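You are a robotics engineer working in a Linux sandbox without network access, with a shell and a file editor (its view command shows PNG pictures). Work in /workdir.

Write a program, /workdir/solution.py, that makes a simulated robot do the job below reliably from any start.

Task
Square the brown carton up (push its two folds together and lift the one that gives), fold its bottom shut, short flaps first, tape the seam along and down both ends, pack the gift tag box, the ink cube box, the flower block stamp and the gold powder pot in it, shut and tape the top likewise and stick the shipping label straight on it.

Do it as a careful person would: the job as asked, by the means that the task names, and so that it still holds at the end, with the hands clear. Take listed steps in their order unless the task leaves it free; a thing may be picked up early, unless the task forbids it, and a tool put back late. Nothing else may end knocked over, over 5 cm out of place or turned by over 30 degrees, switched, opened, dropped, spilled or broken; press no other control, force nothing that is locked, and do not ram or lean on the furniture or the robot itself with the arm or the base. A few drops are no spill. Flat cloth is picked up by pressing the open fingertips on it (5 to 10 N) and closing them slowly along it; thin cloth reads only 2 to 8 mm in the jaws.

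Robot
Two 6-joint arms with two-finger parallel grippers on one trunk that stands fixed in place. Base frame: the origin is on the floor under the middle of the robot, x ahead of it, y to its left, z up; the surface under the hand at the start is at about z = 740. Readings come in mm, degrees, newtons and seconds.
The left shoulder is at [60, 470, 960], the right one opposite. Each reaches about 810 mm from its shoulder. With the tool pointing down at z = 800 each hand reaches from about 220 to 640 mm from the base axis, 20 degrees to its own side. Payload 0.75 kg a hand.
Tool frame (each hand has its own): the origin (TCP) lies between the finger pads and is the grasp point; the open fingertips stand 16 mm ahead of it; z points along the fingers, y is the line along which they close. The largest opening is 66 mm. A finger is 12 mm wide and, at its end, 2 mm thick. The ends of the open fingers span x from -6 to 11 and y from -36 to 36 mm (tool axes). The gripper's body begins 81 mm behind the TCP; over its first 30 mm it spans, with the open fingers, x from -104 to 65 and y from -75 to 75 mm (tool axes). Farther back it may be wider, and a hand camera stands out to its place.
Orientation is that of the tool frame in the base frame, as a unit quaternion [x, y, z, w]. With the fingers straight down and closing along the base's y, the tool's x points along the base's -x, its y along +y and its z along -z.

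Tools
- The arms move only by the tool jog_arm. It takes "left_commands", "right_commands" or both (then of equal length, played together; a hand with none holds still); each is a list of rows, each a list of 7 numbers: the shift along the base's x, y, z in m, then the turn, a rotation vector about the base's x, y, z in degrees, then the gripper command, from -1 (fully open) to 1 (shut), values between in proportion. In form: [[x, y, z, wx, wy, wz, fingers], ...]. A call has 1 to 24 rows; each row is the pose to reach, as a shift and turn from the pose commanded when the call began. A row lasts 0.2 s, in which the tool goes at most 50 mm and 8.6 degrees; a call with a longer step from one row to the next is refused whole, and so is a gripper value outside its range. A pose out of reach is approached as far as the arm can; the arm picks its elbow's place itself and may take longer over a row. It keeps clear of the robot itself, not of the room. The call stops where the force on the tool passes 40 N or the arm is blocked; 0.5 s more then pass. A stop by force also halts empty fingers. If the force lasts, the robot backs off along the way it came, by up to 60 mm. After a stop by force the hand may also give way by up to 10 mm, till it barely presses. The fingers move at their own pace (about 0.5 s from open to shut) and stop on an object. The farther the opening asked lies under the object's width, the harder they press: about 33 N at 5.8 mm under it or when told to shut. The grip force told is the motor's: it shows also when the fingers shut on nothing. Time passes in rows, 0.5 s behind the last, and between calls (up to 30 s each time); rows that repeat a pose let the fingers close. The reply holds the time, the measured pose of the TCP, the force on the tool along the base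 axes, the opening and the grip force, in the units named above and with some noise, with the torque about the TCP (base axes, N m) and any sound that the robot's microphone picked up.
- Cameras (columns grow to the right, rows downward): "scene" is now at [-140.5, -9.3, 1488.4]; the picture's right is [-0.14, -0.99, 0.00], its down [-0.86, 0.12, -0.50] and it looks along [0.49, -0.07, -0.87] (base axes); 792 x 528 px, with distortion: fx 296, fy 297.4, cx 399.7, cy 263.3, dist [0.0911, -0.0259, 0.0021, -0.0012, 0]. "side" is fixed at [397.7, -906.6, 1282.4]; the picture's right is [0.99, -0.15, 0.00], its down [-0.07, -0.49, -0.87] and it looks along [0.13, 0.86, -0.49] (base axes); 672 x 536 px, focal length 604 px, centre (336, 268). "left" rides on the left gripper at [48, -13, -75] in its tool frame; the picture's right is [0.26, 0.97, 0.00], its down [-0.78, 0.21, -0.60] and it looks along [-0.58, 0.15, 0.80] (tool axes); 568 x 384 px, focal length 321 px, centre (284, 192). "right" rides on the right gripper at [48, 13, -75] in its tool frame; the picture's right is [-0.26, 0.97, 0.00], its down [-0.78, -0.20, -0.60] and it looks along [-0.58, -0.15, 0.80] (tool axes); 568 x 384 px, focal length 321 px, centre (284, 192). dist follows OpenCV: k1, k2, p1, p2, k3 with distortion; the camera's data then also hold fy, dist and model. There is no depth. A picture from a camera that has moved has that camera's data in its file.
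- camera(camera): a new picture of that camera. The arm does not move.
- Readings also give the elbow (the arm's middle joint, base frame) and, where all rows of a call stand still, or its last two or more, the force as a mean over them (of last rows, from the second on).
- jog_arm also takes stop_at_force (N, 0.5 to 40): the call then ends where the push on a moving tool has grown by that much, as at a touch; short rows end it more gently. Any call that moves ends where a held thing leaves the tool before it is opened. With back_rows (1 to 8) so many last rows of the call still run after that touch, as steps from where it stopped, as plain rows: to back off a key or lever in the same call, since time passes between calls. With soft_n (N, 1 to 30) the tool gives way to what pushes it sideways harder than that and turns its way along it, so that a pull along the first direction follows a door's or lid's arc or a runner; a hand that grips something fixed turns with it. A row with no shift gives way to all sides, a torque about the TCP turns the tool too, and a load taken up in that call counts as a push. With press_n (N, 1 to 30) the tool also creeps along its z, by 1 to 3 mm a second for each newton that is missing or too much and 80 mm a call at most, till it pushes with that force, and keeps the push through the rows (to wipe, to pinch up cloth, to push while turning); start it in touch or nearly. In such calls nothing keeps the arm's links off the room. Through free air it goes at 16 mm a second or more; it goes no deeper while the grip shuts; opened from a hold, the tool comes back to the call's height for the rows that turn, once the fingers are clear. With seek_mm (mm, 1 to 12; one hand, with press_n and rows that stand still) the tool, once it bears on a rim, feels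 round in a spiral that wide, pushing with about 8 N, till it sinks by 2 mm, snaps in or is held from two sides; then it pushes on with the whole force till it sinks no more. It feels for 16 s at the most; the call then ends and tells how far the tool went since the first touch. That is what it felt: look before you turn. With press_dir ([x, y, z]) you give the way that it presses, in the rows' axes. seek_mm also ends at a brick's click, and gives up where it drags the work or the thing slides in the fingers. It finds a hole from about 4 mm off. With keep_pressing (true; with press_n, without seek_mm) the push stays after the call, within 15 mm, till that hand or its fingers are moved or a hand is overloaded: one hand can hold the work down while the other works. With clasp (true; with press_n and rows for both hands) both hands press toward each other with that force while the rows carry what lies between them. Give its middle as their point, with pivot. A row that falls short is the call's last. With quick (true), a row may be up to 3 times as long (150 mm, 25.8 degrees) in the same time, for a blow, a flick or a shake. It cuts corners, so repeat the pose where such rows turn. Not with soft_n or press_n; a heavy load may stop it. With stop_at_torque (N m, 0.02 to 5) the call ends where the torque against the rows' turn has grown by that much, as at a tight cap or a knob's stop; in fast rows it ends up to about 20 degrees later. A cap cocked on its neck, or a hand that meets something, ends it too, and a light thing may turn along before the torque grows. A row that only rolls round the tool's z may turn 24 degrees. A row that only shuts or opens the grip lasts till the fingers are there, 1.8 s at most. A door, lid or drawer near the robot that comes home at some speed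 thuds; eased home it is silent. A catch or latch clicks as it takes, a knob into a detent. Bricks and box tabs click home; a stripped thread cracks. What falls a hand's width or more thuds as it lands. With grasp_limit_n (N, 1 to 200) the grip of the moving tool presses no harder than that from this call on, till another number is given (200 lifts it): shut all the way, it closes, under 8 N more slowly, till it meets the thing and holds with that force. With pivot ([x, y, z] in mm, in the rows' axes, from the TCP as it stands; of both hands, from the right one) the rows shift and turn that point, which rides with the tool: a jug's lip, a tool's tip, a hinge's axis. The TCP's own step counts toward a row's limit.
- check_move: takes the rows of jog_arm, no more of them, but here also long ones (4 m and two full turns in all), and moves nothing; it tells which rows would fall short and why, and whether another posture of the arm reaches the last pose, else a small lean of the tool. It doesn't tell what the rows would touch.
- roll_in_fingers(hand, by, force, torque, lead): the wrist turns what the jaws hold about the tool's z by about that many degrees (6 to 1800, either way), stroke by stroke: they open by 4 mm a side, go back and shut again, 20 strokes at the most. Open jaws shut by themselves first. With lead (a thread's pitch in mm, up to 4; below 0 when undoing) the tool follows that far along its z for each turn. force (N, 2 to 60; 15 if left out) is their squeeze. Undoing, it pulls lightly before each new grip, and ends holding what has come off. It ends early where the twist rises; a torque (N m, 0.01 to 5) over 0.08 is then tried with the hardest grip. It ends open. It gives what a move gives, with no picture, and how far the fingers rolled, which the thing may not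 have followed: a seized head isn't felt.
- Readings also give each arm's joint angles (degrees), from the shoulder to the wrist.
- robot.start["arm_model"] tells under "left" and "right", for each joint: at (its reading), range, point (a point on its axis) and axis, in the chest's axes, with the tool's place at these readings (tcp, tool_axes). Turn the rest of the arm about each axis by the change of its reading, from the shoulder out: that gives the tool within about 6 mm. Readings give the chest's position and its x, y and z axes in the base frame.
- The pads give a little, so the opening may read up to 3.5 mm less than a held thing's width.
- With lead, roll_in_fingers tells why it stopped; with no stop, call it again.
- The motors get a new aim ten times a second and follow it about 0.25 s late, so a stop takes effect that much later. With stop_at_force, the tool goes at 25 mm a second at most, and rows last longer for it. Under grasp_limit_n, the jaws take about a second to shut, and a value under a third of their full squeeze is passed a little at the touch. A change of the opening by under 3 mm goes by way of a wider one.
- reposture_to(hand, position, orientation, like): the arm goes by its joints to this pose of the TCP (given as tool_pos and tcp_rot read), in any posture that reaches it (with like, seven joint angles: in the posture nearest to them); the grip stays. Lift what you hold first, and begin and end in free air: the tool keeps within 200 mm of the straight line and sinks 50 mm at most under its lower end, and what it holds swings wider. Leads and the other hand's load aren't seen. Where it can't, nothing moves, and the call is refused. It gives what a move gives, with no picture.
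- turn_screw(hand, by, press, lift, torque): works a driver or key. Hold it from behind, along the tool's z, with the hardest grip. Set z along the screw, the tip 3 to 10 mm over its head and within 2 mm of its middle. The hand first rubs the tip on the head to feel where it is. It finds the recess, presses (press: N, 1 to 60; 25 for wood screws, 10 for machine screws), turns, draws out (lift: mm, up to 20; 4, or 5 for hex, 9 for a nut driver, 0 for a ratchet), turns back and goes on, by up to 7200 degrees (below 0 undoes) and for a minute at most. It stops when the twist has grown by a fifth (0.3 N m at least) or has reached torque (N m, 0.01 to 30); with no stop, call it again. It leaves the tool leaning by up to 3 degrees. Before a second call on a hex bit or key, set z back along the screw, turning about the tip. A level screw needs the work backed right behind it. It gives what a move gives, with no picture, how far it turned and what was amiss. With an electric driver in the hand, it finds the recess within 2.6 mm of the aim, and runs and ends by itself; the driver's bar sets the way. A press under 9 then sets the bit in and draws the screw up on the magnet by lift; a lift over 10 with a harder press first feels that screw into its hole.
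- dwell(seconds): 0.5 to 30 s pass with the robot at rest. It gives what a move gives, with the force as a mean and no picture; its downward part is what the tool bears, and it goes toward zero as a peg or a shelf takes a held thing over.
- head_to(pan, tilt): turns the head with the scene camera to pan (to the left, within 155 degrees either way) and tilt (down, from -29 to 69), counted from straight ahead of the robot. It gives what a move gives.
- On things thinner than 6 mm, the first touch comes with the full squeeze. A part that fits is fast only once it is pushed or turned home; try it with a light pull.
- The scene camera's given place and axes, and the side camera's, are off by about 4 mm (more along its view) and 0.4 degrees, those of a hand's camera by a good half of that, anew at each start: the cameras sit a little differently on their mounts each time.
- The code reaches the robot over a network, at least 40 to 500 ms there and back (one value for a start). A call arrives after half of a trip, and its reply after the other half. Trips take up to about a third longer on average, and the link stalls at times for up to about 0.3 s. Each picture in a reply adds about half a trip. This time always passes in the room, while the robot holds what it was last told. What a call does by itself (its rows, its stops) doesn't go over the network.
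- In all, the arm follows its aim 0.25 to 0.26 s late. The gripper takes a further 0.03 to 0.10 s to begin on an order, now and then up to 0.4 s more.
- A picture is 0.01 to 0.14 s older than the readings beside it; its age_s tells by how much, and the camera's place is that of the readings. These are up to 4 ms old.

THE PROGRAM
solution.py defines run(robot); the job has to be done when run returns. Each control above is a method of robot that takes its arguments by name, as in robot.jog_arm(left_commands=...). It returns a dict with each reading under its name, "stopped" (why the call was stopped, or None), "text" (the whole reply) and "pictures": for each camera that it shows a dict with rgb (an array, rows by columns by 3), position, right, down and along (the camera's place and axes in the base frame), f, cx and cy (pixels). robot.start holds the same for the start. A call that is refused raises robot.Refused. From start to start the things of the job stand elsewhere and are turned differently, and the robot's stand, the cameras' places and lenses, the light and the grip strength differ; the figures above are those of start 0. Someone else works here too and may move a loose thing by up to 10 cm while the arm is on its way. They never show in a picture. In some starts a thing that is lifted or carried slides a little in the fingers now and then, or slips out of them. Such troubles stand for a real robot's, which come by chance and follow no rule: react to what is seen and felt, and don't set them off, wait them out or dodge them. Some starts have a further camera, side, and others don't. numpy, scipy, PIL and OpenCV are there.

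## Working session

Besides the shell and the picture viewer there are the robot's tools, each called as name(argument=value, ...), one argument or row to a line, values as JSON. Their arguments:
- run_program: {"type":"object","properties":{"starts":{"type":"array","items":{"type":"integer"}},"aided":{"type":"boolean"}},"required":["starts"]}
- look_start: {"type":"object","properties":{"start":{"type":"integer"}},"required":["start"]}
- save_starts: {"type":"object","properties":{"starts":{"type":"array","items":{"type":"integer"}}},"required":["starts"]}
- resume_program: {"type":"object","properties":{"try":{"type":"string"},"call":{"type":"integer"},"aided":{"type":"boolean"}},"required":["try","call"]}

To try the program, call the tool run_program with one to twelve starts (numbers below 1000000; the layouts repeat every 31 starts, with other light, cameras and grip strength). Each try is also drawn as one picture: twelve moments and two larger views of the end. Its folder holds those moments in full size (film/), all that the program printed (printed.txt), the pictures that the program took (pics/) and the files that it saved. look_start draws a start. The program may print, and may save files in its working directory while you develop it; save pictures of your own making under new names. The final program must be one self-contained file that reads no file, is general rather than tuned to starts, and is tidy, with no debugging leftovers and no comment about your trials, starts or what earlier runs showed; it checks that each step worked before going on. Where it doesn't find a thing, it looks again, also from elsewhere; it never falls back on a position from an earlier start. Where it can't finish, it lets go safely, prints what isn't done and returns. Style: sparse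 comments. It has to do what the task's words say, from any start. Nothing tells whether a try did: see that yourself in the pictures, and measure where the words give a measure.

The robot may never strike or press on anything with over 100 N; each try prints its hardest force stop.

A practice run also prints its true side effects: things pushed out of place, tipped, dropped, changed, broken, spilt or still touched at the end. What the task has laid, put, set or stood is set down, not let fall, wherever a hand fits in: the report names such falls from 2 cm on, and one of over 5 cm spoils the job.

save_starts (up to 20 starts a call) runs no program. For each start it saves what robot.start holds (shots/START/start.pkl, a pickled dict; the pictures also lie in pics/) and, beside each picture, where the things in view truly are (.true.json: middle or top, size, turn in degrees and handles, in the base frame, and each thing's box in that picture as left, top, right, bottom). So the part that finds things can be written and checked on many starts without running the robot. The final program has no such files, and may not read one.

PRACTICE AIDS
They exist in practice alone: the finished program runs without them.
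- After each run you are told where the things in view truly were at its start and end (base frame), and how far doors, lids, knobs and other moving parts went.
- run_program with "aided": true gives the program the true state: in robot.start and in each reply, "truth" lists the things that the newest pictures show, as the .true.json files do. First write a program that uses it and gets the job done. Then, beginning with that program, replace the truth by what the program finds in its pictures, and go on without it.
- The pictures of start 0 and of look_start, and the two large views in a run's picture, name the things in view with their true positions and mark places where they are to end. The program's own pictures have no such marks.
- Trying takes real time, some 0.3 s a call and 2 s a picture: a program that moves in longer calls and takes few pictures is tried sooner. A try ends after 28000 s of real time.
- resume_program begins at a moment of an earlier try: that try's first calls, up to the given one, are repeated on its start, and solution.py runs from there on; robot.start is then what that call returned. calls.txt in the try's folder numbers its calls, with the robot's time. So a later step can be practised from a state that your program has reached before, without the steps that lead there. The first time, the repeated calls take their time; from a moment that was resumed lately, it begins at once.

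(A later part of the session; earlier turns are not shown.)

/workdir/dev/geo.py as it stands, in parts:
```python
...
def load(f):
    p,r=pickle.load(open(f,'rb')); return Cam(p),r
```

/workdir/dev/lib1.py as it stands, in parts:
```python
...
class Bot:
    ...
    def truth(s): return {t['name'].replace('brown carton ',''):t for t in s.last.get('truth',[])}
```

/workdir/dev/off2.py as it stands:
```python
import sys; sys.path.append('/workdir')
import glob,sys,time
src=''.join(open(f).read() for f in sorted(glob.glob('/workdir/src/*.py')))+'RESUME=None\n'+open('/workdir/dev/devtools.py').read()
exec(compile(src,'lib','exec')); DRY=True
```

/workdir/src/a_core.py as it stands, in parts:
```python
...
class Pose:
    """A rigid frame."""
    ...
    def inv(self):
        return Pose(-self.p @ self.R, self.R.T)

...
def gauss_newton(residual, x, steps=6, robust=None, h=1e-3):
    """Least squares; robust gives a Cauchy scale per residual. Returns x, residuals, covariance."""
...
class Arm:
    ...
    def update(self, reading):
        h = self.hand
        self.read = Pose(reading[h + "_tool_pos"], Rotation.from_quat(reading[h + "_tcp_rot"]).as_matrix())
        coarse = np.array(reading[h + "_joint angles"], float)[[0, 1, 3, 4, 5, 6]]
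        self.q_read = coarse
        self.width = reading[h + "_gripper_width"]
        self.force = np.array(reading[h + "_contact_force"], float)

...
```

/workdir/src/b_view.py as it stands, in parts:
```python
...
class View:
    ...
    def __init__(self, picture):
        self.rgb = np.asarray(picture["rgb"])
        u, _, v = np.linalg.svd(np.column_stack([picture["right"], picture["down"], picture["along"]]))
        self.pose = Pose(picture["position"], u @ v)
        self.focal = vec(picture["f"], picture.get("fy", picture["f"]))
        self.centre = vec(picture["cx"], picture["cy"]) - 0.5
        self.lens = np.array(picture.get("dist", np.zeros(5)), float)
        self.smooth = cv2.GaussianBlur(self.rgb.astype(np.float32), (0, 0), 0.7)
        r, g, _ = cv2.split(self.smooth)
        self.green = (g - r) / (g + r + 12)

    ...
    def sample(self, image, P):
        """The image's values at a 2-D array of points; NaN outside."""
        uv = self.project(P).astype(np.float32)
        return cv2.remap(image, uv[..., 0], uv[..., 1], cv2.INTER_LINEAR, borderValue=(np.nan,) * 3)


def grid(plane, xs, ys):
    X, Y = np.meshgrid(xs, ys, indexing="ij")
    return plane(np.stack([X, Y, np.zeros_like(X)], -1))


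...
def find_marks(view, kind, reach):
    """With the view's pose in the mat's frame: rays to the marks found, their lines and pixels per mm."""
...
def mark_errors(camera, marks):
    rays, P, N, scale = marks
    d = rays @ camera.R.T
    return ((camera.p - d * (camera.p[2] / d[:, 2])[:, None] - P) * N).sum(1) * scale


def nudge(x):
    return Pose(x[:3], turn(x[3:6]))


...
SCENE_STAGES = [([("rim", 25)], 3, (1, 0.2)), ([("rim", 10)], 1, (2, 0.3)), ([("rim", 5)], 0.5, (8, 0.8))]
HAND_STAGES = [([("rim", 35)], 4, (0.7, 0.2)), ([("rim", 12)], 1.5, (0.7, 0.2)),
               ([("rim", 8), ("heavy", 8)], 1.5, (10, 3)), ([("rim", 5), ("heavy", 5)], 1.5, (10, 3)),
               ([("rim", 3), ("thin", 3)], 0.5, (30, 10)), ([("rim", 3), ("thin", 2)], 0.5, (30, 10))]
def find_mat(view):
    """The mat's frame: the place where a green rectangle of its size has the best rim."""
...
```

```bash
cd /workdir && for f in f24 f26 f27 f28 f29 f30; do echo "#### $f"; cat dev/$f.py; done; cat dev/lay.py; ls runs/058_start2 runs/058_start14
```

```text
#### f24
def run(robot):
    S=restore(robot); rig=S['rig']; L=rig['left']; R=rig['right']; box=S['box']; hold=S['hold']
    U=upright(box.pose); H=lambda y,z: U@tipf((5,y,z),aim(-28,45,0))
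    travel(rig,'left',H(-104,61),H(-104,31),H(-5,31),grip=SHUT,margin=12); rig.go("left",H(-104,31),H(-5,31),speed=10); rig.go('left',H(-25,31),H(-25,90)); see(rig,box)
    if DRY: box.pose=U+U.R[:,1]*80
    G=Pose((479,-268,769),rz(-7)); G=Pose(G(-93.5,-17.5,0),G.R); P=G@hold
    travel(rig,'right',P+EZ*80,P); rig.go('right',P+EZ*15); rig.settle('right'); rig.go('right',P-EZ*2,speed=4); R.load=None; rig.go('right',P); gunerr(rig,hold,'down')
    rig.jaws('right',opening(44)); R.cargo=None; R.contact=TIP; rig.go('right',P.ahead(-70)); furnish(rig); see(rig,box); log(gun())
    ckpt('home',S)
    U=upright(box.pose); D=vec(108.5,-78.5,0); da=heading(D)
    def hands(B,tilt,gap):
        out={}
        for h in HANDS:
            s=SIDE[h]; d=-s*unit([1,-1,0]); out[h]=B@tipf(s*D+d*(33-gap)-EZ*16,aim(heading(d),tilt,180))
        return out
    def stop(B,tilt,f): 
        P=hands(B,tilt,0); return {h:(P[h],None,-B.R@unit(D)*SIDE[h]*f) for h in HANDS}
    A=U(0,0,-16); A1=vec(430,10,925); A2=vec(430,30,805.5)
    at=lambda p,yaw,phi: Pose(p,rz(yaw)@rx(phi)@rz(-da))@Pose((0,0,16),np.eye(3))
    y0=U.yaw+da
    for way in (1,-1):
        path=[(at(A,y0,0),30),(at(A+EZ*30,y0,0),25),(at(A1,-75,0),15)]+[(at(A1,-75,way*p),15*cos(p)) for p in range(15,181,15)]+[(at(A2+EZ*25,-68,way*180),-28),(at(A2,-68,way*180),-32)]
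        qs=[posture_for(rig,h,[hands(U,30,55)[h]]+[hands(B,t,0)[h] for B,t in path]) for h in HANDS]; log(way,qs)
        if all(q is not None for q in qs): break
    for h in HANDS:
        travel(rig,h,hands(U,30,55)[h],*[hands(B,t,0)[h] for B,t in path],grip=OPEN)
    rig.move(hands(U,30,12),speed=10); rig.settle(*HANDS); rig.move(stop(*path[0],11),speed=4); see(rig,box)
    ckpt('clasp',S)
    rig.move(*[stop(*p,11) for p in path[1:3]],speed=12); see(rig,box)
    rig.move(*[stop(*p,11) for p in path[3:9]],speed=12); see(rig,box)
    rig.move(*[stop(*p,11) for p in path[9:15]],speed=12); see(rig,box)
    rig.move(*[stop(*p,11) for p in path[15:]],speed=8); see(rig,box)
    rig.move(hands(path[-1][0],-32,55),speed=8); box.flip=ry(180); see(rig,box)
    ckpt('flipped',S)
#### f26
def run(robot):
    S=restore(robot); rig=S['rig']; L=rig['left']; R=rig['right']; box=S['box']; furnish(rig)
    box.flip=rx(180); box.pose=Pose(box.pose.p,box.pose.R@rz(180))
    for k in box.flaps: box.flaps[k]=0 if k[1]>0 else 90
    see(rig,box,pic=False)
    for pair in (((-1,0),(1,0)),((0,1),(0,-1))):
        U=box.pose=upright(box.pose)
        def at(h,a,r,d):
            n=pair[h=='right']; return tipf(box.flap(n,a)(r,0,-d),aim(*({'left':(-85,60),'right':(70,60)} if pair[0][0] else {'left':(-75,58),'right':(65,58)})[h]))
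        path=[(0,105,30),(0,62,30 if pair[0][0] else 22),(-15,62,7),(-30,62,5),(-45,60,4),(-60,58,4),(-85,54,3),(-105,52,3)]
        for h in HANDS: travel(rig,h,*[at(h,*p) for p in path],grip=SHUT,margin=15)
        if pair[0][0]: rig.move(*[{h:at(h,*p) for h in HANDS} for p in path[1:]],speed=10)
        else:
            ckpt('long',S)
            for p in path[1:]: rig.move({h:at(h,*p) for h in HANDS},speed=10); see(rig,box); box.pose=U
        rig.move(*[{h:at(h,*p) for h in HANDS} for p in [(-70,60,4),(-40,75,10),(-25,115,10)]],speed=15)
        for n in pair: box.flaps[n,1]=-55
        see(rig,box)
    travel(rig,'right',rest_pose('right')); travel(rig,'left',survey_pose('left',vec(412,330,760),0,90,0,300),grip=OPEN); rig.look('left'); see(rig,box)
    ckpt('spread',S)
#### f27
GOODS={'ink cube box':((104,38,26),(47,-24),0,78,0),'gift tag box':((84,52,30),(-57,19),0,90,8),'flower block stamp':((62,42,27),(40,39),90,72,0),'gold powder pot':((48,48,41),(-45,-45),-90,78,0)}
def run(robot):
    S=restore(robot); rig=S['rig']; L=rig['left']; R=rig['right']; box=S['box']; furnish(rig)
    U=box.pose=upright(box.pose)
    at={'gift tag box':(414,386),'ink cube box':(417,456),'flower block stamp':(410,312),'gold powder pot':(407,240)}
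    rig.things['goods']=rig.things['goods'][:1]
    for n,(size,*_) in GOODS.items(): rig.things[n]=[block(Pose((*at[n],748),rz(177)),(-size[0]/2,-size[1]/2,0),(size[0]/2,size[1]/2,size[2]))]
    for n,(size,spot,az,p,off) in GOODS.items():
        I=Pose((*at[n],748),rz(-3)); g=tipf((off,0,size[2]-15),aim(0,p)); D=Pose((*U(*spot,0)[:2],747),U.R@rz(az)); M=Pose((*U(spot[0]*0.8,spot[1]*0.75,0)[:2],747),D.R)
        travel(rig,'left',I@g+EZ*60,I@g,grip=opening(min(66,size[1]+16))); rig.settle('left',within=1); rig.look('left'); rig.go('left',I@g,speed=12); rig.jaws('left',SHUT); log(n,L.width,er(rig,'left'))
        del rig.things[n]; L.cargo=np.array([(*g.inv()(x,0,size[2]/2),size[1]/2) for x in np.linspace(-1,1,4)*(size[0]-size[1])/2])
        rig.go('left',I@g+EZ*70,speed=15); rig.look('left')
        travel(rig,'left',M@g+EZ*110,M@g+EZ*60,D@g,margin=15); rig.settle('left',within=1); rig.look('left')
        rig.go('left',M@g+EZ*68,D@g+EZ*42,D@g+EZ*12,speed=12); rig.settle('left',within=1); rig.go('left',D@g,speed=5); log(er(rig,'left'))
        rig.jaws('left',opening(size[1]+7)); L.cargo=None; rig.go('left',D@g+EZ*25,M@g+EZ*120,speed=15); rig.look('left'); see(rig,box); U=box.pose=upright(box.pose)
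        if not DRY and n in DEV.truth: t=DEV.truth[n]; log(n,U.local(t['centre'])+EZ*(U.p[2]-size[2]/2),'want',spot,wrap(t['yaw']-U.yaw-az,180),t['tilt'])
    travel(rig,'left',survey_pose('left',U(0,0,-40),40,75,0,280),grip=OPEN); rig.look('left')
    ckpt('packed',S)
#### f28
def run(robot):
    S=restore(robot); rig=S['rig']; L=rig['left']; R=rig['right']; box=S['box']; furnish(rig); rig.things['goods']=rig.things['goods'][:1]
    U=box.pose=upright(box.pose)
    def at(h,a,r,d=8): return tipf(box.flap((SIDE[h],0),a)(r,0,d),U.R@aim(90+90*SIDE[h]+(8 if h=='left' else 0),30))
    path=[(-75,75),(-52,62),(-30,54),(0,54),(25,58),(50,55),(80,48),(102,44)]
    for h in HANDS: travel(rig,h,at(h,*path[0]).ahead(-30),*[at(h,*p) for p in path],grip=SHUT,margin=15)
    for part in (path[:3],path[3:5],path[5:]):
        rig.move(*[{h:at(h,*p) for h in HANDS} for p in part],speed=10); see(rig,box); box.pose=U
    rig.go('left',at('left',60,50),at('left',60,50).ahead(-60),speed=15); see(rig,box); U=box.pose=upright(box.pose)
    if DRY: box.flaps[(1,0),1]=100; box.flaps[(-1,0),1]=50
    A=lambda x,z: U@tipf((x,0,z),aim(90,90,0))
    travel(rig,'left',A(-28,125),A(0,36),grip=OPEN,margin=12); rig.go('left',A(-28,100)); rig.settle('left',within=1); rig.go('left',A(-22,75),A(-10,50),A(0,44),A(0,37),speed=8)
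    rig.go('right',at('right',60,48),at('right',60,48).ahead(-90),speed=15); see(rig,box); U=box.pose=upright(box.pose)
    if DRY: box.flaps[(-1,0),1]=95
    ckpt('c',S)
    B=lambda a: edge_grip(box,(0,1),1,a); C=lambda a: edge_grip(box,(0,-1),-1,a)
    a=-50
    travel(rig,'right',B(a).ahead(-45),B(a),B(0),B(40),B(70),grip=opening(40),margin=15); rig.go('right',B(a),speed=12); rig.jaws('right',SHUT); see(rig,box); box.pose=U
    rig.go('right',*[B(a) for a in (-35,-20,0,15,30,42)],speed=8,push=-EZ*3); see(rig,box); box.pose=U
    if DRY: box.flaps[(0,1),1]=42
    rig.go('left',L.target+vec(-8,0,35),speed=12)
    travel(rig,'left',C(a).ahead(-45),C(a),C(0),C(40),C(70),grip=opening(40),margin=15)
    rig.go('right',B(55),B(70),speed=8,push=-EZ*4); see(rig,box); V=box.pose=upright(box.pose)
    rig.go('left',C(a),speed=12); rig.jaws('left',SHUT)
    rig.go('left',*[C(a) for a in (-35,-20,0,15,30,45,60,70)],speed=8,push=-EZ*3); see(rig,box); box.pose=V
    ckpt('e',S)
#### f29
def run(robot):
    S=restore(robot); rig=S['rig']; L=rig['left']; R=rig['right']; GUN=(482,-267,-8); furnish(rig,GUN); rig.things['goods']=rig.things['goods'][:1]
    box=S['box']; B=lambda a: edge_grip(box,(0,1),1,a); C=lambda a: edge_grip(box,(0,-1),-1,a)
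    rig.move(*[{'left':C(a),'right':B(a)} for a in (58,46)],speed=8)
    rig.jaws('right',opening(16)); rig.go('right',B(46).ahead(-70),speed=10); box.flaps[(0,1),1]=box.flaps[(0,-1),1]=42
    G=Pose((*GUN[:2],769),rz(GUN[2])); G=Pose(G(-93.5,-17.5,0),G.R); P=G@Pose((57,0,-1),ry(-45)@aim(180,90))
    travel(rig,'right',P.ahead(-60),P,grip=opening(44))
    G,hold=takegun(rig,S,57,-1,45,GUN); R.contact=hold.inv()(ROLLER_)
    rig.go('right',P+EZ*110,speed=15)
    U1=Pose((425,-115,787.2),rz(-35)); T=lambda s,z,e: gunpose(U1(s,0,49.5+z),U1.yaw,e)@hold
    travel(rig,'right',T(175,60,82),T(121,-50,82),T(121,0,80),T(108,12,72),T(40,12,60),T(-108,12,40)); see(rig,box)
    U0=upright(box.pose); g=U0.inv()@L.target
    rig.go('left',*[U0.towards(U1,t)@g+EZ*5 for t in np.linspace(0,1,6)],U1@g,speed=12); box.pose=U1; see(rig,box)
    rig.jaws('left',opening(16)); rig.go('left',L.target.ahead(-70),speed=10); see(rig,box)
    U=upright(box.pose); H=lambda z,s=-45,p=45: U@tipf((s,0,z),aim(0,p,0))
    travel(rig,'left',H(125),H(50),grip=OPEN); rig.settle('left',within=1)
    rig.go('left',H(80),push=-EZ*5,speed=10); rig.go('left',H(53),push=-EZ*20,speed=8); see(rig,box)
    U=upright(box.pose); T=lambda s,z,e: gunpose(U(s,0,49.5+z),U.yaw,e)@hold; u=U.R[:,0]
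    rig.go('right',T(145,-60,82)); rig.settle('right'); log('torque',weight_torque('right',R.q,R.load))
    step=lambda s,z,e,fs,fz: {'right':(T(s,z,e),None,u*fs+EZ*fz)}
    rig.move(step(125,-60,82,0,0),step(122,-60,82,-16,0),speed=5); roll(rig,hold,U,'press')
    rig.move(step(122,-10,82,-16,0),step(119,4,82,-13,0),step(112,12,82,-9,-4),step(95,13,80,-4,-8),speed=4); roll(rig,hold,U,'over')
    rig.move(step(-5,13,75,-4,-8),speed=7); roll(rig,hold,U,'mid')
    rig.go('left',L.target+EZ*40,speed=10)
    H=lambda z: U@tipf((0,58,z),aim(-58,33,0))
    travel(rig,'left',H(85).ahead(-20),H(50),grip=SHUT,margin=15); rig.go('left',H(70)); rig.go('left',H(51),push=-EZ*18,speed=6)
    rig.move(step(-90,13,55,-4,-8),speed=7)
    rig.move(step(-106,13,45,-2,-7),step(-116,8,38,0,-6),step(-121,-4,33,6,-3),step(-122,-20,30,10,-2),step(-122,-50,30,10,-2),speed=4); roll(rig,hold,U,'down')
    rig.move(step(-122,-50,52,10,-2),spin=3); rig.move(step(-150,-50,52,0,0),speed=5); roll(rig,hold,U,'off')
    rig.go('right',T(-155,60,60)); rig.go('left',L.target+EZ*50); box.flaps[(0,1),1]=box.flaps[(0,-1),1]=90
    travel(rig,'right',gunpose((480,-340,900),-20,60)@hold); see(rig,box)
    U=upright(box.pose); H=lambda y,z: U@tipf((5,y,z),aim(-28,45,0))
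    travel(rig,'left',H(-104,66),H(-104,34),H(5,34),grip=SHUT,margin=12); rig.go("left",H(-104,34),H(5,34),speed=10); rig.go('left',H(-15,34),H(-15,90)); see(rig,box)
    if DRY: box.pose=U+U.R[:,1]*80
    P=G@hold
    travel(rig,'right',P+EZ*80,P); rig.go('right',P+EZ*15); rig.settle('right'); rig.go('right',P-EZ*2,speed=4); R.load=None; rig.go('right',P)
    rig.jaws('right',opening(44)); R.cargo=None; R.contact=TIP; rig.go('right',P.ahead(-70)); furnish(rig,GUN); travel(rig,'left',rest_pose('left')); see(rig,box); log(gun())
    ckpt('taped',S)
    Lb=Pose((450,-440,815),rz(-22)); rig.things['feeder']=[block(Lb,(-33,-60,-75),(85,60,0))]
    K=Lb@tipf((-41,0,0),aim(0,20,90))
    travel(rig,'right',K.ahead(-45),K,grip=opening(20),margin=10); rig.settle('right',within=1); rig.look('right'); side(rig)
    rig.go('right',K,speed=8); rig.jaws('right',SHUT); rig.look('right'); side(rig); log(tr('label'),R.width)
    for p in ((-8,0,12),(-25,0,35),(-50,0,70),(-60,0,110)):
        rig.go('right',K+Lb.R@vec(*p),speed=8); side(rig); log(tr('label'),R.width,er(rig,'right'))
    rig.look('right'); rig.look('scene')
    ckpt('label',S)
#### f30
def run(robot):
    S=restore(robot); rig=S['rig']; L=rig['left']; R=rig['right']; box=S['box']; furnish(rig,(482,-267,-8))
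    U=upright(box.pose); D=vec(108.5,-78.5,0); log(U.p,U.yaw)
    def hands(B,tilt,gap):
        out={}
        for h in HANDS:
            s=SIDE[h]; d=-s*unit([1,-1,0]); out[h]=B@tipf(s*D+d*(33-gap)-EZ*0,aim(heading(d),tilt,0))
        return out
    def stop(B,tilt,f):
        P=hands(B,tilt,0); return {h:(P[h],None,-B.R@unit(D)*SIDE[h]*f) for h in HANDS}
    V=Pose((430,10,861),rz(-80)); path=[U.towards(V,t)+EZ*4 for t in (0,.33,.66,1)]
    for h in HANDS: travel(rig,h,hands(U,35,55)[h],*[hands(B,35,0)[h] for B in path],grip=OPEN)
    rig.move(hands(U,35,12),speed=10); rig.settle(*HANDS); rig.move(stop(U,35,9),speed=4)
    rig.move(*[stop(B,35,9) for B in path],stop(V,35,9),speed=12); rig.move(hands(V,35,55),speed=8); box.pose=V; see(rig,box)
    U=upright(box.pose)@Pose((0,0,49.5),rz(180))
    Lb=Pose((450,-440,815),rz(-22)); rig.things['feeder']=[block(Lb,(-33,-60,-75),(85,60,0))]
    K=Lb@tipf((-42,0,-1),aim(0,20,90))
    travel(rig,'right',K.ahead(-45),K,grip=opening(22),margin=10); rig.settle('right',within=1)
    rig.go('right',K,speed=8); rig.jaws('right',SHUT)
    rig.go('right',*[K+Lb.R@vec(*p) for p in ((-8,0,12),(-25,0,35),(-50,0,70),(-60,0,110))],speed=10)
    R.cargo=np.array([(x,-0.35*(z-16),z,14) for x in (-25,0,27) for z in (25,50,75,100)],float)
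    A=lambda s,z,p: U@tipf((s,0,z),aim(0,p,90))
    travel(rig,'right',A(-18,100,20),A(-42,3,30)); rig.settle('right',within=1)
    H=lambda s,z: U@tipf((s,0,z),aim(180,55,0))
    travel(rig,'left',H(100,80),H(0,0),grip=opening(40))
    ckpt('over',S); side(rig); rig.look('left'); log(tr('label'))
    for p in ((-18,68,20),(-20,55,20),(-30,40,22),(-38,20,26),(-42,4,30)):
        rig.go('right',A(*p),speed=6); side(rig); log(p,[(U.local(t['centre']),wrap(t['yaw']-U.yaw+90,180),t['tilt']) for n,t in DEV.truth.items() if n=='shipping label'],er(rig,'right'))
    rig.look('left')
    rig.go('left',H(35,20)); rig.go('left',H(35,1),push=-EZ*10,speed=5); rig.go('left',H(0,1),push=-EZ*10,speed=5); side(rig); log(tr('label'))
    rig.go('right',A(-40,8,30),grip=opening(12),hold=3); side(rig)
    rig.go('right',A(-75,8,30),speed=4); side(rig); rig.look('left'); rig.go('right',A(-140,50,30)); side(rig); log(tr('label'))
    rig.go('left',H(-50,1),push=-EZ*10,speed=5); rig.go('left',H(-30,60)); rig.go('left',H(100,120),grip=OPEN); side(rig); rig.look('left'); rig.look('scene')
    log([(U.local(t['centre']),wrap(t['yaw']-U.yaw+90,180),t) for n,t in DEV.truth.items() if n=='shipping label'])
exec(open('/workdir/dev/off2.py').read())
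def truths(s):
    T={}
    for f in glob.glob(f'/workdir/shots/{s}/**/*.true.json',recursive=True):
        j=json.load(open(f)); j=j['things'] if isinstance(j,dict) and 'things' in j else j
        for t in j: T[t['name']]=t
    return T
if __name__=='__main__':
  ims=[]
  for s in range(31):
    st_=pickle.load(open(f'/workdir/shots/{s}/start.pkl','rb')); v=View(st_['pictures']['scene']); m=find_mat(v); T=truths(s)
    print(s,None if m is None else (m.p[:2].tolist(),round(m.yaw,1)),T['shipping label']['centre'][:2],T['shipping label']['yaw'],'side' in st_['pictures'],end=' | ' if s%2==0 else '\n')
    im=np.nan_to_num(v.sample(v.smooth,grid(Pose(EZ*TABLE,np.eye(3)),np.arange(850,150,-3.),np.arange(700,-700,-3.)))).astype(np.uint8)[:,:,::-1].copy(); ims.append(im)
  import mont; mont.mont(ims[:16],'/workdir/v/a.png',4,labels=[str(i) for i in range(16)]); mont.mont(ims[16:],'/workdir/v/b.png',4,labels=[str(i) for i in range(16,31)])
runs/058_start14:
calls.txt
film
film.png
log.txt
pics
printed.txt
solution.py
v003_scene.jpg
v003_scene.pkl
v005_scene.jpg
v005_scene.pkl
v007_scene.jpg
v007_scene.pkl

runs/058_start2:
calls.txt
film
film.png
log.txt
pics
printed.txt
solution.py
v003_scene.jpg
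v003_scene.pkl
v005_left.jpg
v005_left.pkl
v007_left.jpg
v007_left.pkl
v009_left.jpg
v009_left.pkl
v011_left.jpg
v011_left.pkl
v013_left.jpg
v013_left.pkl
v015_left.jpg
v015_left.pkl
v017_left.jpg
v017_left.pkl
v019_left.jpg
v019_left.pkl
v021_left.jpg
v021_left.pkl
```

```bash
cd /workdir && python3 mont.py v/a.png 2 1.0 runs/058_start14/v003_scene.jpg runs/058_start26/v003_scene.jpg runs/058_start2/v003_scene.jpg runs/058_start3/v003_scene.jpg; python3 mont.py v/b.png 3 0.8 runs/058_start2/v*_left.jpg; cat mont.py
```

```text
import sys,cv2,numpy as np
def mont(files,out,cols,crop=None,scale=1.0,labels=None):
    ims=[]
    for i,f in enumerate(files):
        im=cv2.imread(f) if isinstance(f,str) else f
        if im is None: continue
        if crop: im=im[crop[1]:crop[3],crop[0]:crop[2]]
        im=cv2.resize(im,None,fx=scale,fy=scale,interpolation=cv2.INTER_CUBIC if scale>1 else cv2.INTER_AREA)
        t=labels[i] if labels else (f.split('/')[-1] if isinstance(f,str) else str(i))
        cv2.putText(im,t,(3,14),0,0.5,(0,255,255),1)
        ims.append(im)
    H=max(i.shape[0] for i in ims);W=max(i.shape[1] for i in ims)
    rows=(len(ims)+cols-1)//cols
    o=np.zeros((H*rows,W*cols,3),np.uint8)
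    for k,im in enumerate(ims):
        o[k//cols*H:k//cols*H+im.shape[0],k%cols*W:k%cols*W+im.shape[1]]=im
    cv2.imwrite(out,o)
if __name__=='__main__':
    out,cols,scale=sys.argv[1],int(sys.argv[2]),float(sys.argv[3])
    a=sys.argv[4:];crop=None
    if a[0].count(',')==3: crop=[int(x) for x in a[0].split(',')];a=a[1:]
    mont(a,out,cols,crop,scale)
```

View /workdir/v/a.png

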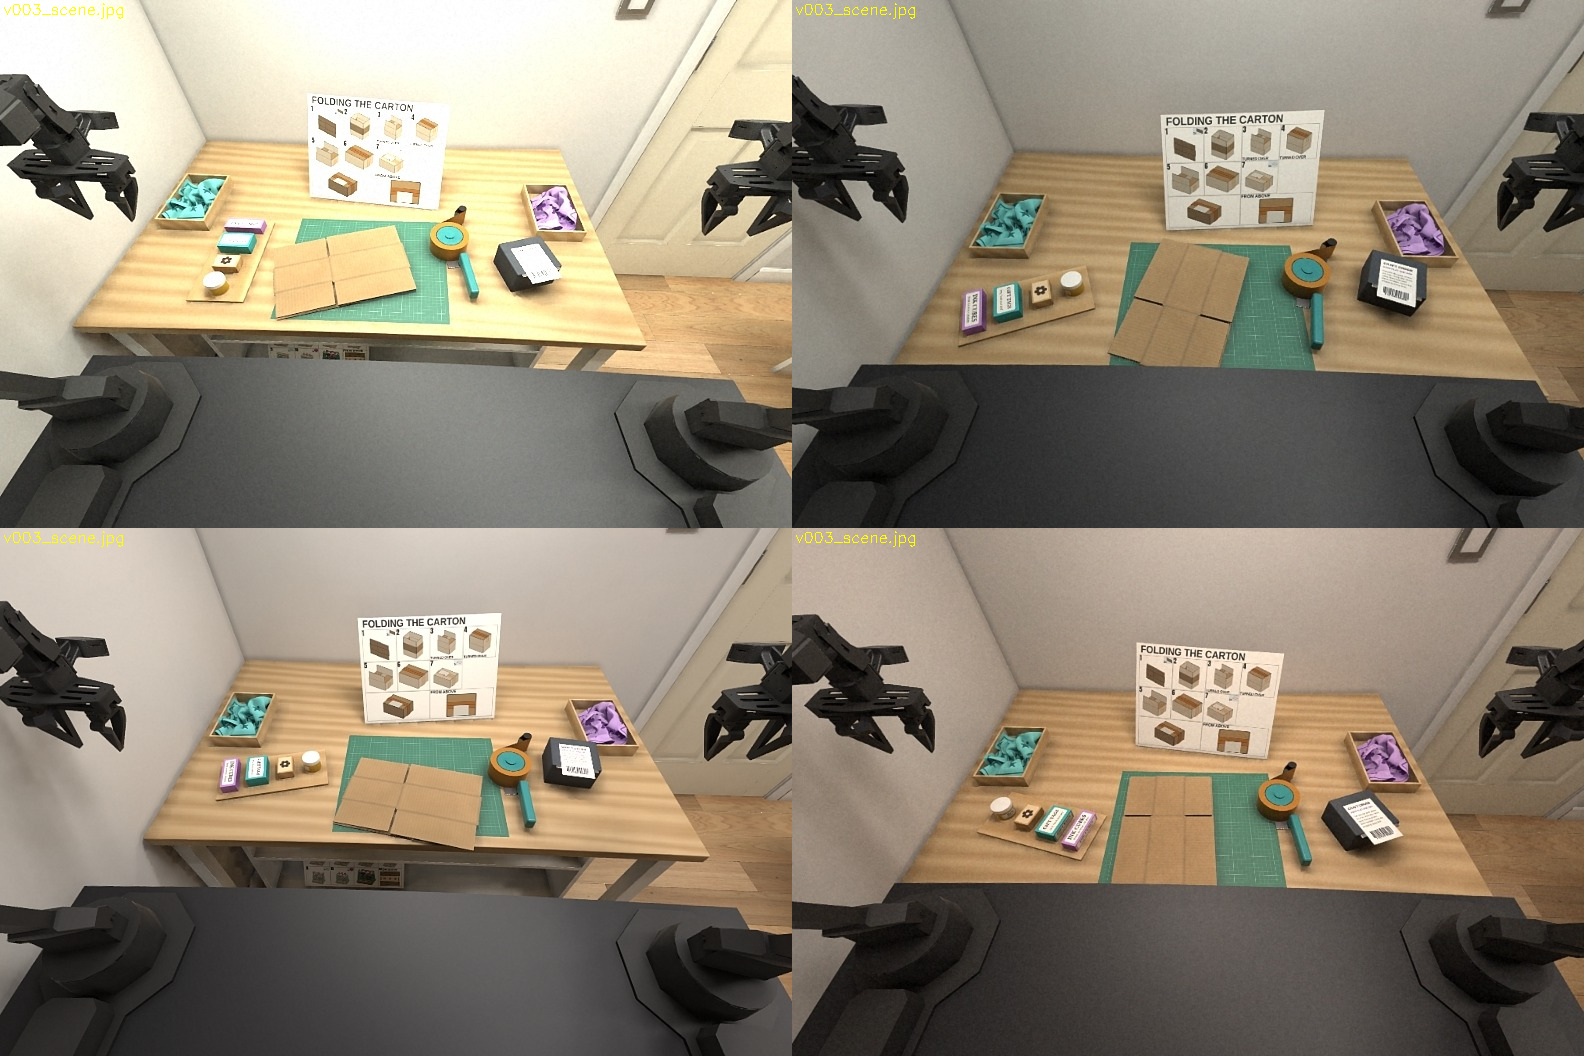

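View /workdir/v/b.png

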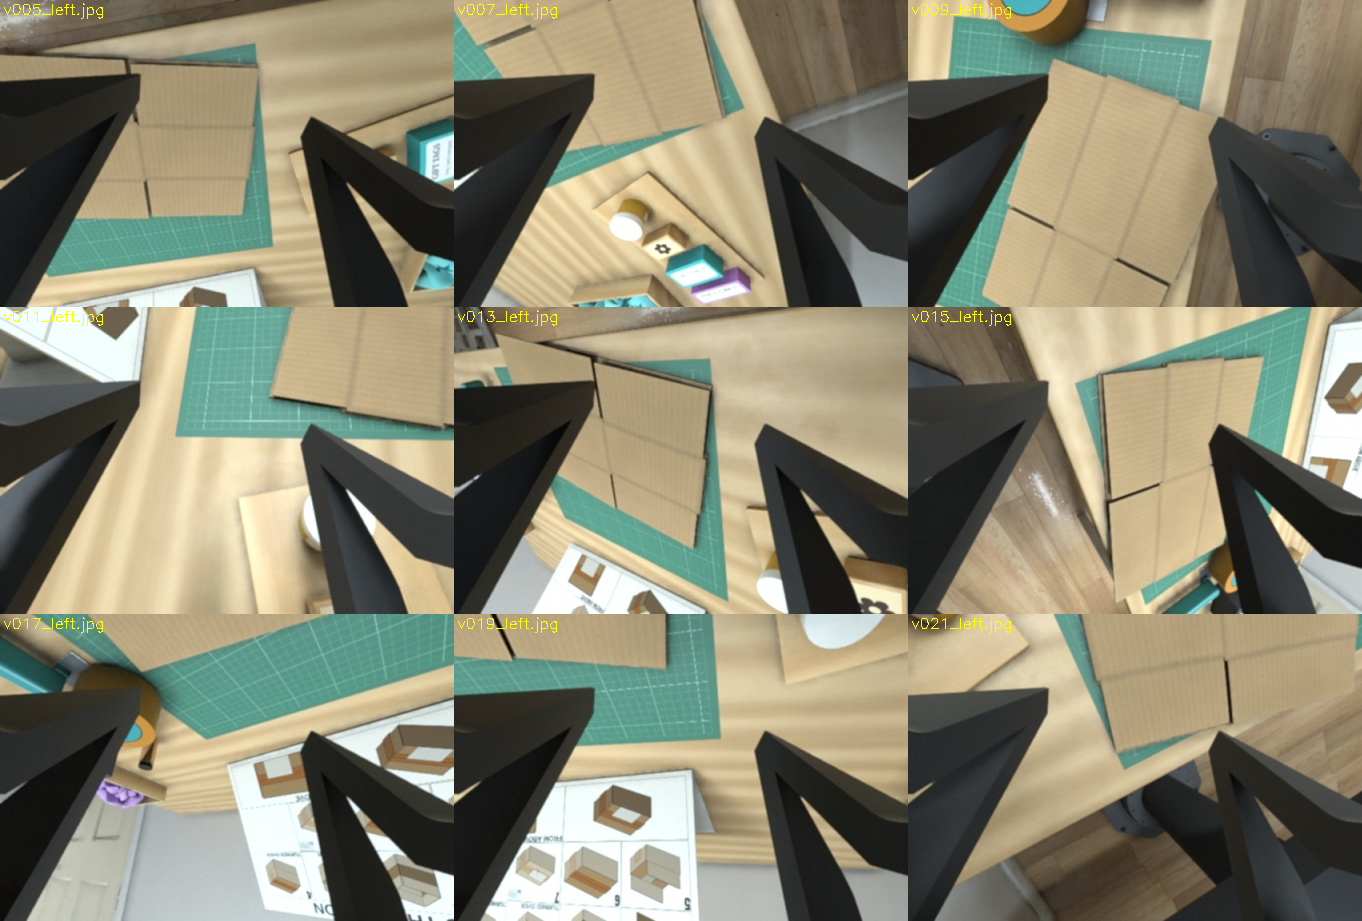

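```bash
cd /workdir && cat >> dev/off2.py <<'EOF'
def loadv(f):
    d=pickle.load(open(f,'rb')); v=object.__new__(View); v.__dict__.update(d); v.pose=Pose(*d['pose'])
    v.prepare(); 
    if 'mat' in d: v.mat=Pose(*d['mat'])
    return v
EOF
python3 - <<'EOF'
import re
s=open('/workdir/src/b_view.py').read()
s=s.replace('''        self.smooth = cv2.GaussianBlur(self.rgb.astype(np.float32), (0, 0), 0.7)
''','''        self.prepare()

    def prepare(self):
        self.smooth = cv2.GaussianBlur(self.rgb.astype(np.float32), (0, 0), 0.7)
''')
open('/workdir/src/b_view.py','w').write(s)
EOF
cat > /tmp/t1.py <<'EOF'
exec(open('/workdir/dev/off2.py').read())
def reg(view, mat, stages):
    view = copy.copy(view)
    view.pose = start = mat.inv() @ view.pose
    x = np.zeros(6); info=[]
    for kinds, tolerance, (mm, degrees) in stages:
        marks = [np.concatenate(part) for part in zip(*[find_marks(view, *kind) for kind in kinds])]
        info.append(len(marks[0]))
        if len(marks[0]) < 30: return info
        x, e, _ = gauss_newton(lambda x: np.r_[mark_errors(start @ nudge(x), marks), x[:3] / mm, x[3:] / degrees], x, 8, np.r_[np.full(len(marks[0]), tolerance), np.full(6, 1e3)])
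        view.pose = start @ nudge(x)
    good = np.abs(e[:-6]) < 0.6
    return info,good.sum(),round(np.median(np.abs(e[:-6])),2),x
for s in (14,26,2,3,0):
    for f in sorted(glob.glob(f'/workdir/runs/058_start{s}/v*_scene.pkl'))[:3]:
        v=loadv(f); m=find_mat(v); print(s,f[-14:],None if m is None else (m.p,m.yaw, reg(v,m,SCENE_STAGES)))
for s in (2,3):
  for f in sorted(glob.glob(f'/workdir/runs/058_start{s}/v*_left.pkl')):
    v=loadv(f); print(f[-14:],v.mat.p,reg(v,v.mat,HAND_STAGES))
EOF
python3 /tmp/t1.py; for d in runs/058_*; do echo $d $(grep -a '] cal' $d/log.txt | cut -c1-200); done
```

```text
14 v003_scene.pkl None
14 v005_scene.pkl None
14 v007_scene.pkl None
26 v003_scene.pkl None
26 v005_scene.pkl None
26 v007_scene.pkl None
2 v003_scene.pkl (array([556., -28., 740.]), np.float64(0.0), ([176, 156, 150], np.int64(147), np.float64(0.06), array([-1.1, -1.4,  4. ,  0. , -0.1, -0. ])))
3 v003_scene.pkl (array([404.,  16., 740.]), np.float64(0.0), ([217, 214, 213], np.int64(212), np.float64(0.05), array([-1.5,  2.2,  4.8,  0.1,  0.1,  0.5])))
3 v032_scene.pkl (array([408.,  16., 740.]), np.float64(0.0), ([216, 209, 208], np.int64(208), np.float64(0.04), array([-2. ,  0.6,  0.6,  0.1,  0.1,  0.2])))
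3 v039_scene.pkl (array([408.,  16., 740.]), np.float64(0.0), ([224, 219, 218], np.int64(217), np.float64(0.04), array([-1.9,  0.2,  0.8,  0. ,  0.1,  0.2])))
0 v003_scene.pkl (array([500., -36., 740.]), np.float64(0.0), ([274, 274, 272], np.int64(264), np.float64(0.04), array([-0.4,  1.5, -0.8,  0. ,  0. ,  0. ])))
0 v030_scene.pkl (array([504., -32., 740.]), np.float64(0.0), ([274, 273, 272], np.int64(264), np.float64(0.03), array([-2. ,  0.9, -0.3,  0.1,  0. ,  0.2])))
0 v037_scene.pkl (array([504., -32., 740.]), np.float64(0.0), ([269, 269, 269], np.int64(260), np.float64(0.04), array([-1.8,  1.2, -0.3,  0.1,  0. ,  0.2])))
/v005_left.pkl [553.1 -29.9 740. ] [3]
/v007_left.pkl [553.1 -29.9 740. ] [23]
/v009_left.pkl [553.1 -29.9 740. ] [25]
/v011_left.pkl [553.1 -29.9 740. ] [24]
/v013_left.pkl [553.1 -29.9 740. ] [23]
/v015_left.pkl [553.1 -29.9 740. ] [29]
/v017_left.pkl [553.1 -29.9 740. ] [11]
/v019_left.pkl [553.1 -29.9 740. ] [20]
/v021_left.pkl [553.1 -29.9 740. ] [1]
/v005_left.pkl [402.5  17.9 740. ] ([105, 99, 130, 138, 232, 235], np.int64(233), np.float64(0.1), array([-4.2, -0.2, -0.2, -0.5,  1.1, -4.6]))
/v007_left.pkl [406.5  16.7 740. ] ([77, 75, 101, 107, 164, 166], np.int64(166), np.float64(0.06), array([ 0.9, -3.1, -2.1, -0.2,  0.1,  0.4]))
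/v009_left.pkl [405.5  17.6 740. ] ([167, 167, 191, 189, 374, 376], np.int64(374), np.float64(0.07), array([-3.1, -0.3,  3.1,  0.1, -0.3, -0.2]))
/v011_left.pkl [406.5  13.2 740. ] ([108, 98, 226, 229, 714, 709], np.int64(703), np.float64(0.08), array([-3.3, -1.8, -4.4,  0.4,  0.3,  0. ]))
/v013_left.pkl [403.9  15.7 740. ] ([110, 105, 133, 131, 232, 229], np.int64(224), np.float64(0.08), array([ 4. ,  2.2,  3. , -0. ,  0. ,  0.6]))
/v015_left.pkl [405.8  16.6 740. ] ([120, 120, 158, 158, 260, 260], np.int64(258), np.float64(0.08), array([ 0.7,  0.6,  1. ,  0.2, -0.5, -0.3]))
/v017_left.pkl [406.4  16.9 740. ] ([136, 137, 190, 190, 284, 286], np.int64(283), np.float64(0.1), array([ 1. , -0.2, -0.7, -0.8, -0.1, -0.5]))
/v038_left.pkl [407.3  14.6 740. ] [19]
runs/058_start0 [29 42s] cal 6 6 [ 0.3 -0.1 0.1 -1.1 -1.2 2.1] [ 0.9 0.2 -0.4 -1.3 -2. 0. ] [504.5 -33.5 740. ] 0.2561820715458671
runs/058_start11 [31 47s] cal 6 6 [ 2.2 0.3 -0.5 -5.9 -1. 0.8] [-0.8 -0.1 -0. 2.1 -0.8 -2.2] [452.6 14.6 740. ] -0.22043096322515207
runs/058_start14
runs/058_start17 [29 48s] cal 6 6 [ 0.8 0.4 -0.5 -2.7 1.7 -1.4] [ 0.5 0.1 -0.1 -0.6 0.6 -0.1] [396.5 66.5 740. ] 0.09145595476834564
runs/058_start2
runs/058_start20 [33 47s] cal 6 5 [-0.8 -0.1 -0.1 2.8 0.1 -0.2] [ 1.1 0.4 -0.4 -3. -0.1 -0.8] [500.6 63.4 740. ] 0.14911180342570304
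runs/058_start25 [35 62s] cal 6 6 [ 1.1 0.4 -0.6 -1.9 -0.9 -0.7] [-0.5 -0.1 -0.4 1. 0.4 -1.8] [452.5 62. 740. ] -0.42007714526820983
runs/058_start26
runs/058_start3 [31 48s] cal 6 6 [ 0.1 0.1 -0.4 0. -1.5 4.1] [ 0.2 0.4 -0.9 -0.4 -1.7 -0.8] [407.3 14.6 740. ] 0.2517845437531401
runs/058_start30 [29 41s] cal 6 6 [ 0.6 0.2 -0.3 -1.1 -0.4 0.8] [ 0.2 -0. 0. -0.7 -0.6 -1.9] [450.5 113.2 740. ] -0.17392749483114342
runs/058_start5 [31 61s] cal 6 6 [-1.4 -0.4 0.6 3.1 0.1 -1. ] [-0.7 -0.4 0. 3. -0.4 -2.8] [398.4 65.7 740. ] 0.19696625348406613
runs/058_start8 [29 42s] cal 6 6 [-0.2 0.2 -0.4 1.1 0.2 1.3] [-0.4 0.1 -0.2 0.9 0.7 -2. ] [450.3 113.5 740. ] -0.14588599311451902
```

```bash
cd /workdir && cat > /tmp/t2.py <<'EOF'
exec(open('/workdir/dev/off2.py').read())
for d in sorted(glob.glob('/workdir/runs/058_*')):
    out=[]
    for cam in ('scene','left','right'):
        fs=sorted(glob.glob(f'{d}/v*_{cam}.pkl'))
        if not fs: continue
        v=loadv(fs[0] if cam=='scene' else fs[2]); g=v.green; s=v.smooth
        m=(g>0.07)&(s[...,1]>50)&(s[...,1]>=s[...,2]*0.95)
        t=v.truth.get('brown carton'); c=np.median(v.sample(s,grid(Pose(t['centre'],np.eye(3)),np.arange(-30,30,4.),np.arange(-30,30,4.))).reshape(-1,3),0) if t else None
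        out.append(f"{cam[0]} mat{np.median(s[m],0).round()} {np.median(g[m]):.2f} card{None if c is None else c.round()}")
    print(d[-8:],' | '.join(out))
EOF
python3 /tmp/t2.py
```

```text
8_start0 s mat[101. 147. 124.] 0.17 card[197. 158. 112.] | l mat[ 84. 121. 100.] 0.17 cardNone | r mat[ 82. 123. 107.] 0.20 card[177. 142. 101.]
_start11 s mat[ 66. 103.  87.] 0.20 card[133. 109.  78.] | l mat[ 71. 108.  90.] 0.19 cardNone | r mat[64. 98. 82.] 0.20 card[141. 113.  79.]
_start14 s mat[137. 207. 168.] 0.19 card[254. 211. 146.]
_start17 s mat[ 98. 144. 119.] 0.18 card[192. 151. 105.] | l mat[ 95. 141. 118.] 0.18 cardNone | r mat[ 80. 124. 103.] 0.20 card[167. 134.  95.]
8_start2 s mat[100. 151. 126.] 0.20 card[194. 155. 111.] | l mat[ 98. 161. 146.] 0.21 cardNone
_start20 s mat[ 84. 126. 105.] 0.18 cardNone | l mat[ 88. 143. 125.] 0.23 card[165. 145. 107.] | r mat[ 87. 137. 110.] 0.21 card[nan nan nan]
_start25 s mat[112. 175. 154.] 0.20 card[215. 183. 138.] | l mat[ 94. 141. 121.] 0.19 card[177. 148. 108.] | r mat[ 89. 137. 117.] 0.19 card[186. 153. 112.]
_start26 s mat[ 80. 123. 103.] 0.20 cardNone
8_start3 s mat[ 94. 133. 108.] 0.16 cardNone | l mat[ 96. 136. 110.] 0.17 card[192. 148. 102.] | r mat[ 91. 136. 112.] 0.18 cardNone
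_start30 s mat[105. 154. 128.] 0.17 cardNone | l mat[111. 160. 134.] 0.16 card[214. 172. 123.] | r mat[ 99. 150. 127.] 0.20 cardNone
8_start5 s mat[ 84. 129. 110.] 0.20 card[165. 136.  97.] | l mat[ 90. 137. 115.] 0.20 card[165. 137.  97.] | r mat[ 78. 120.  99.] 0.20 card[165. 131.  93.]
8_start8 s mat[ 83. 126. 105.] 0.18 card[167. 134.  95.] | l mat[ 90. 131. 108.] 0.17 cardNone | r mat[ 73. 113.  95.] 0.20 card[160. 130.  93.]
```

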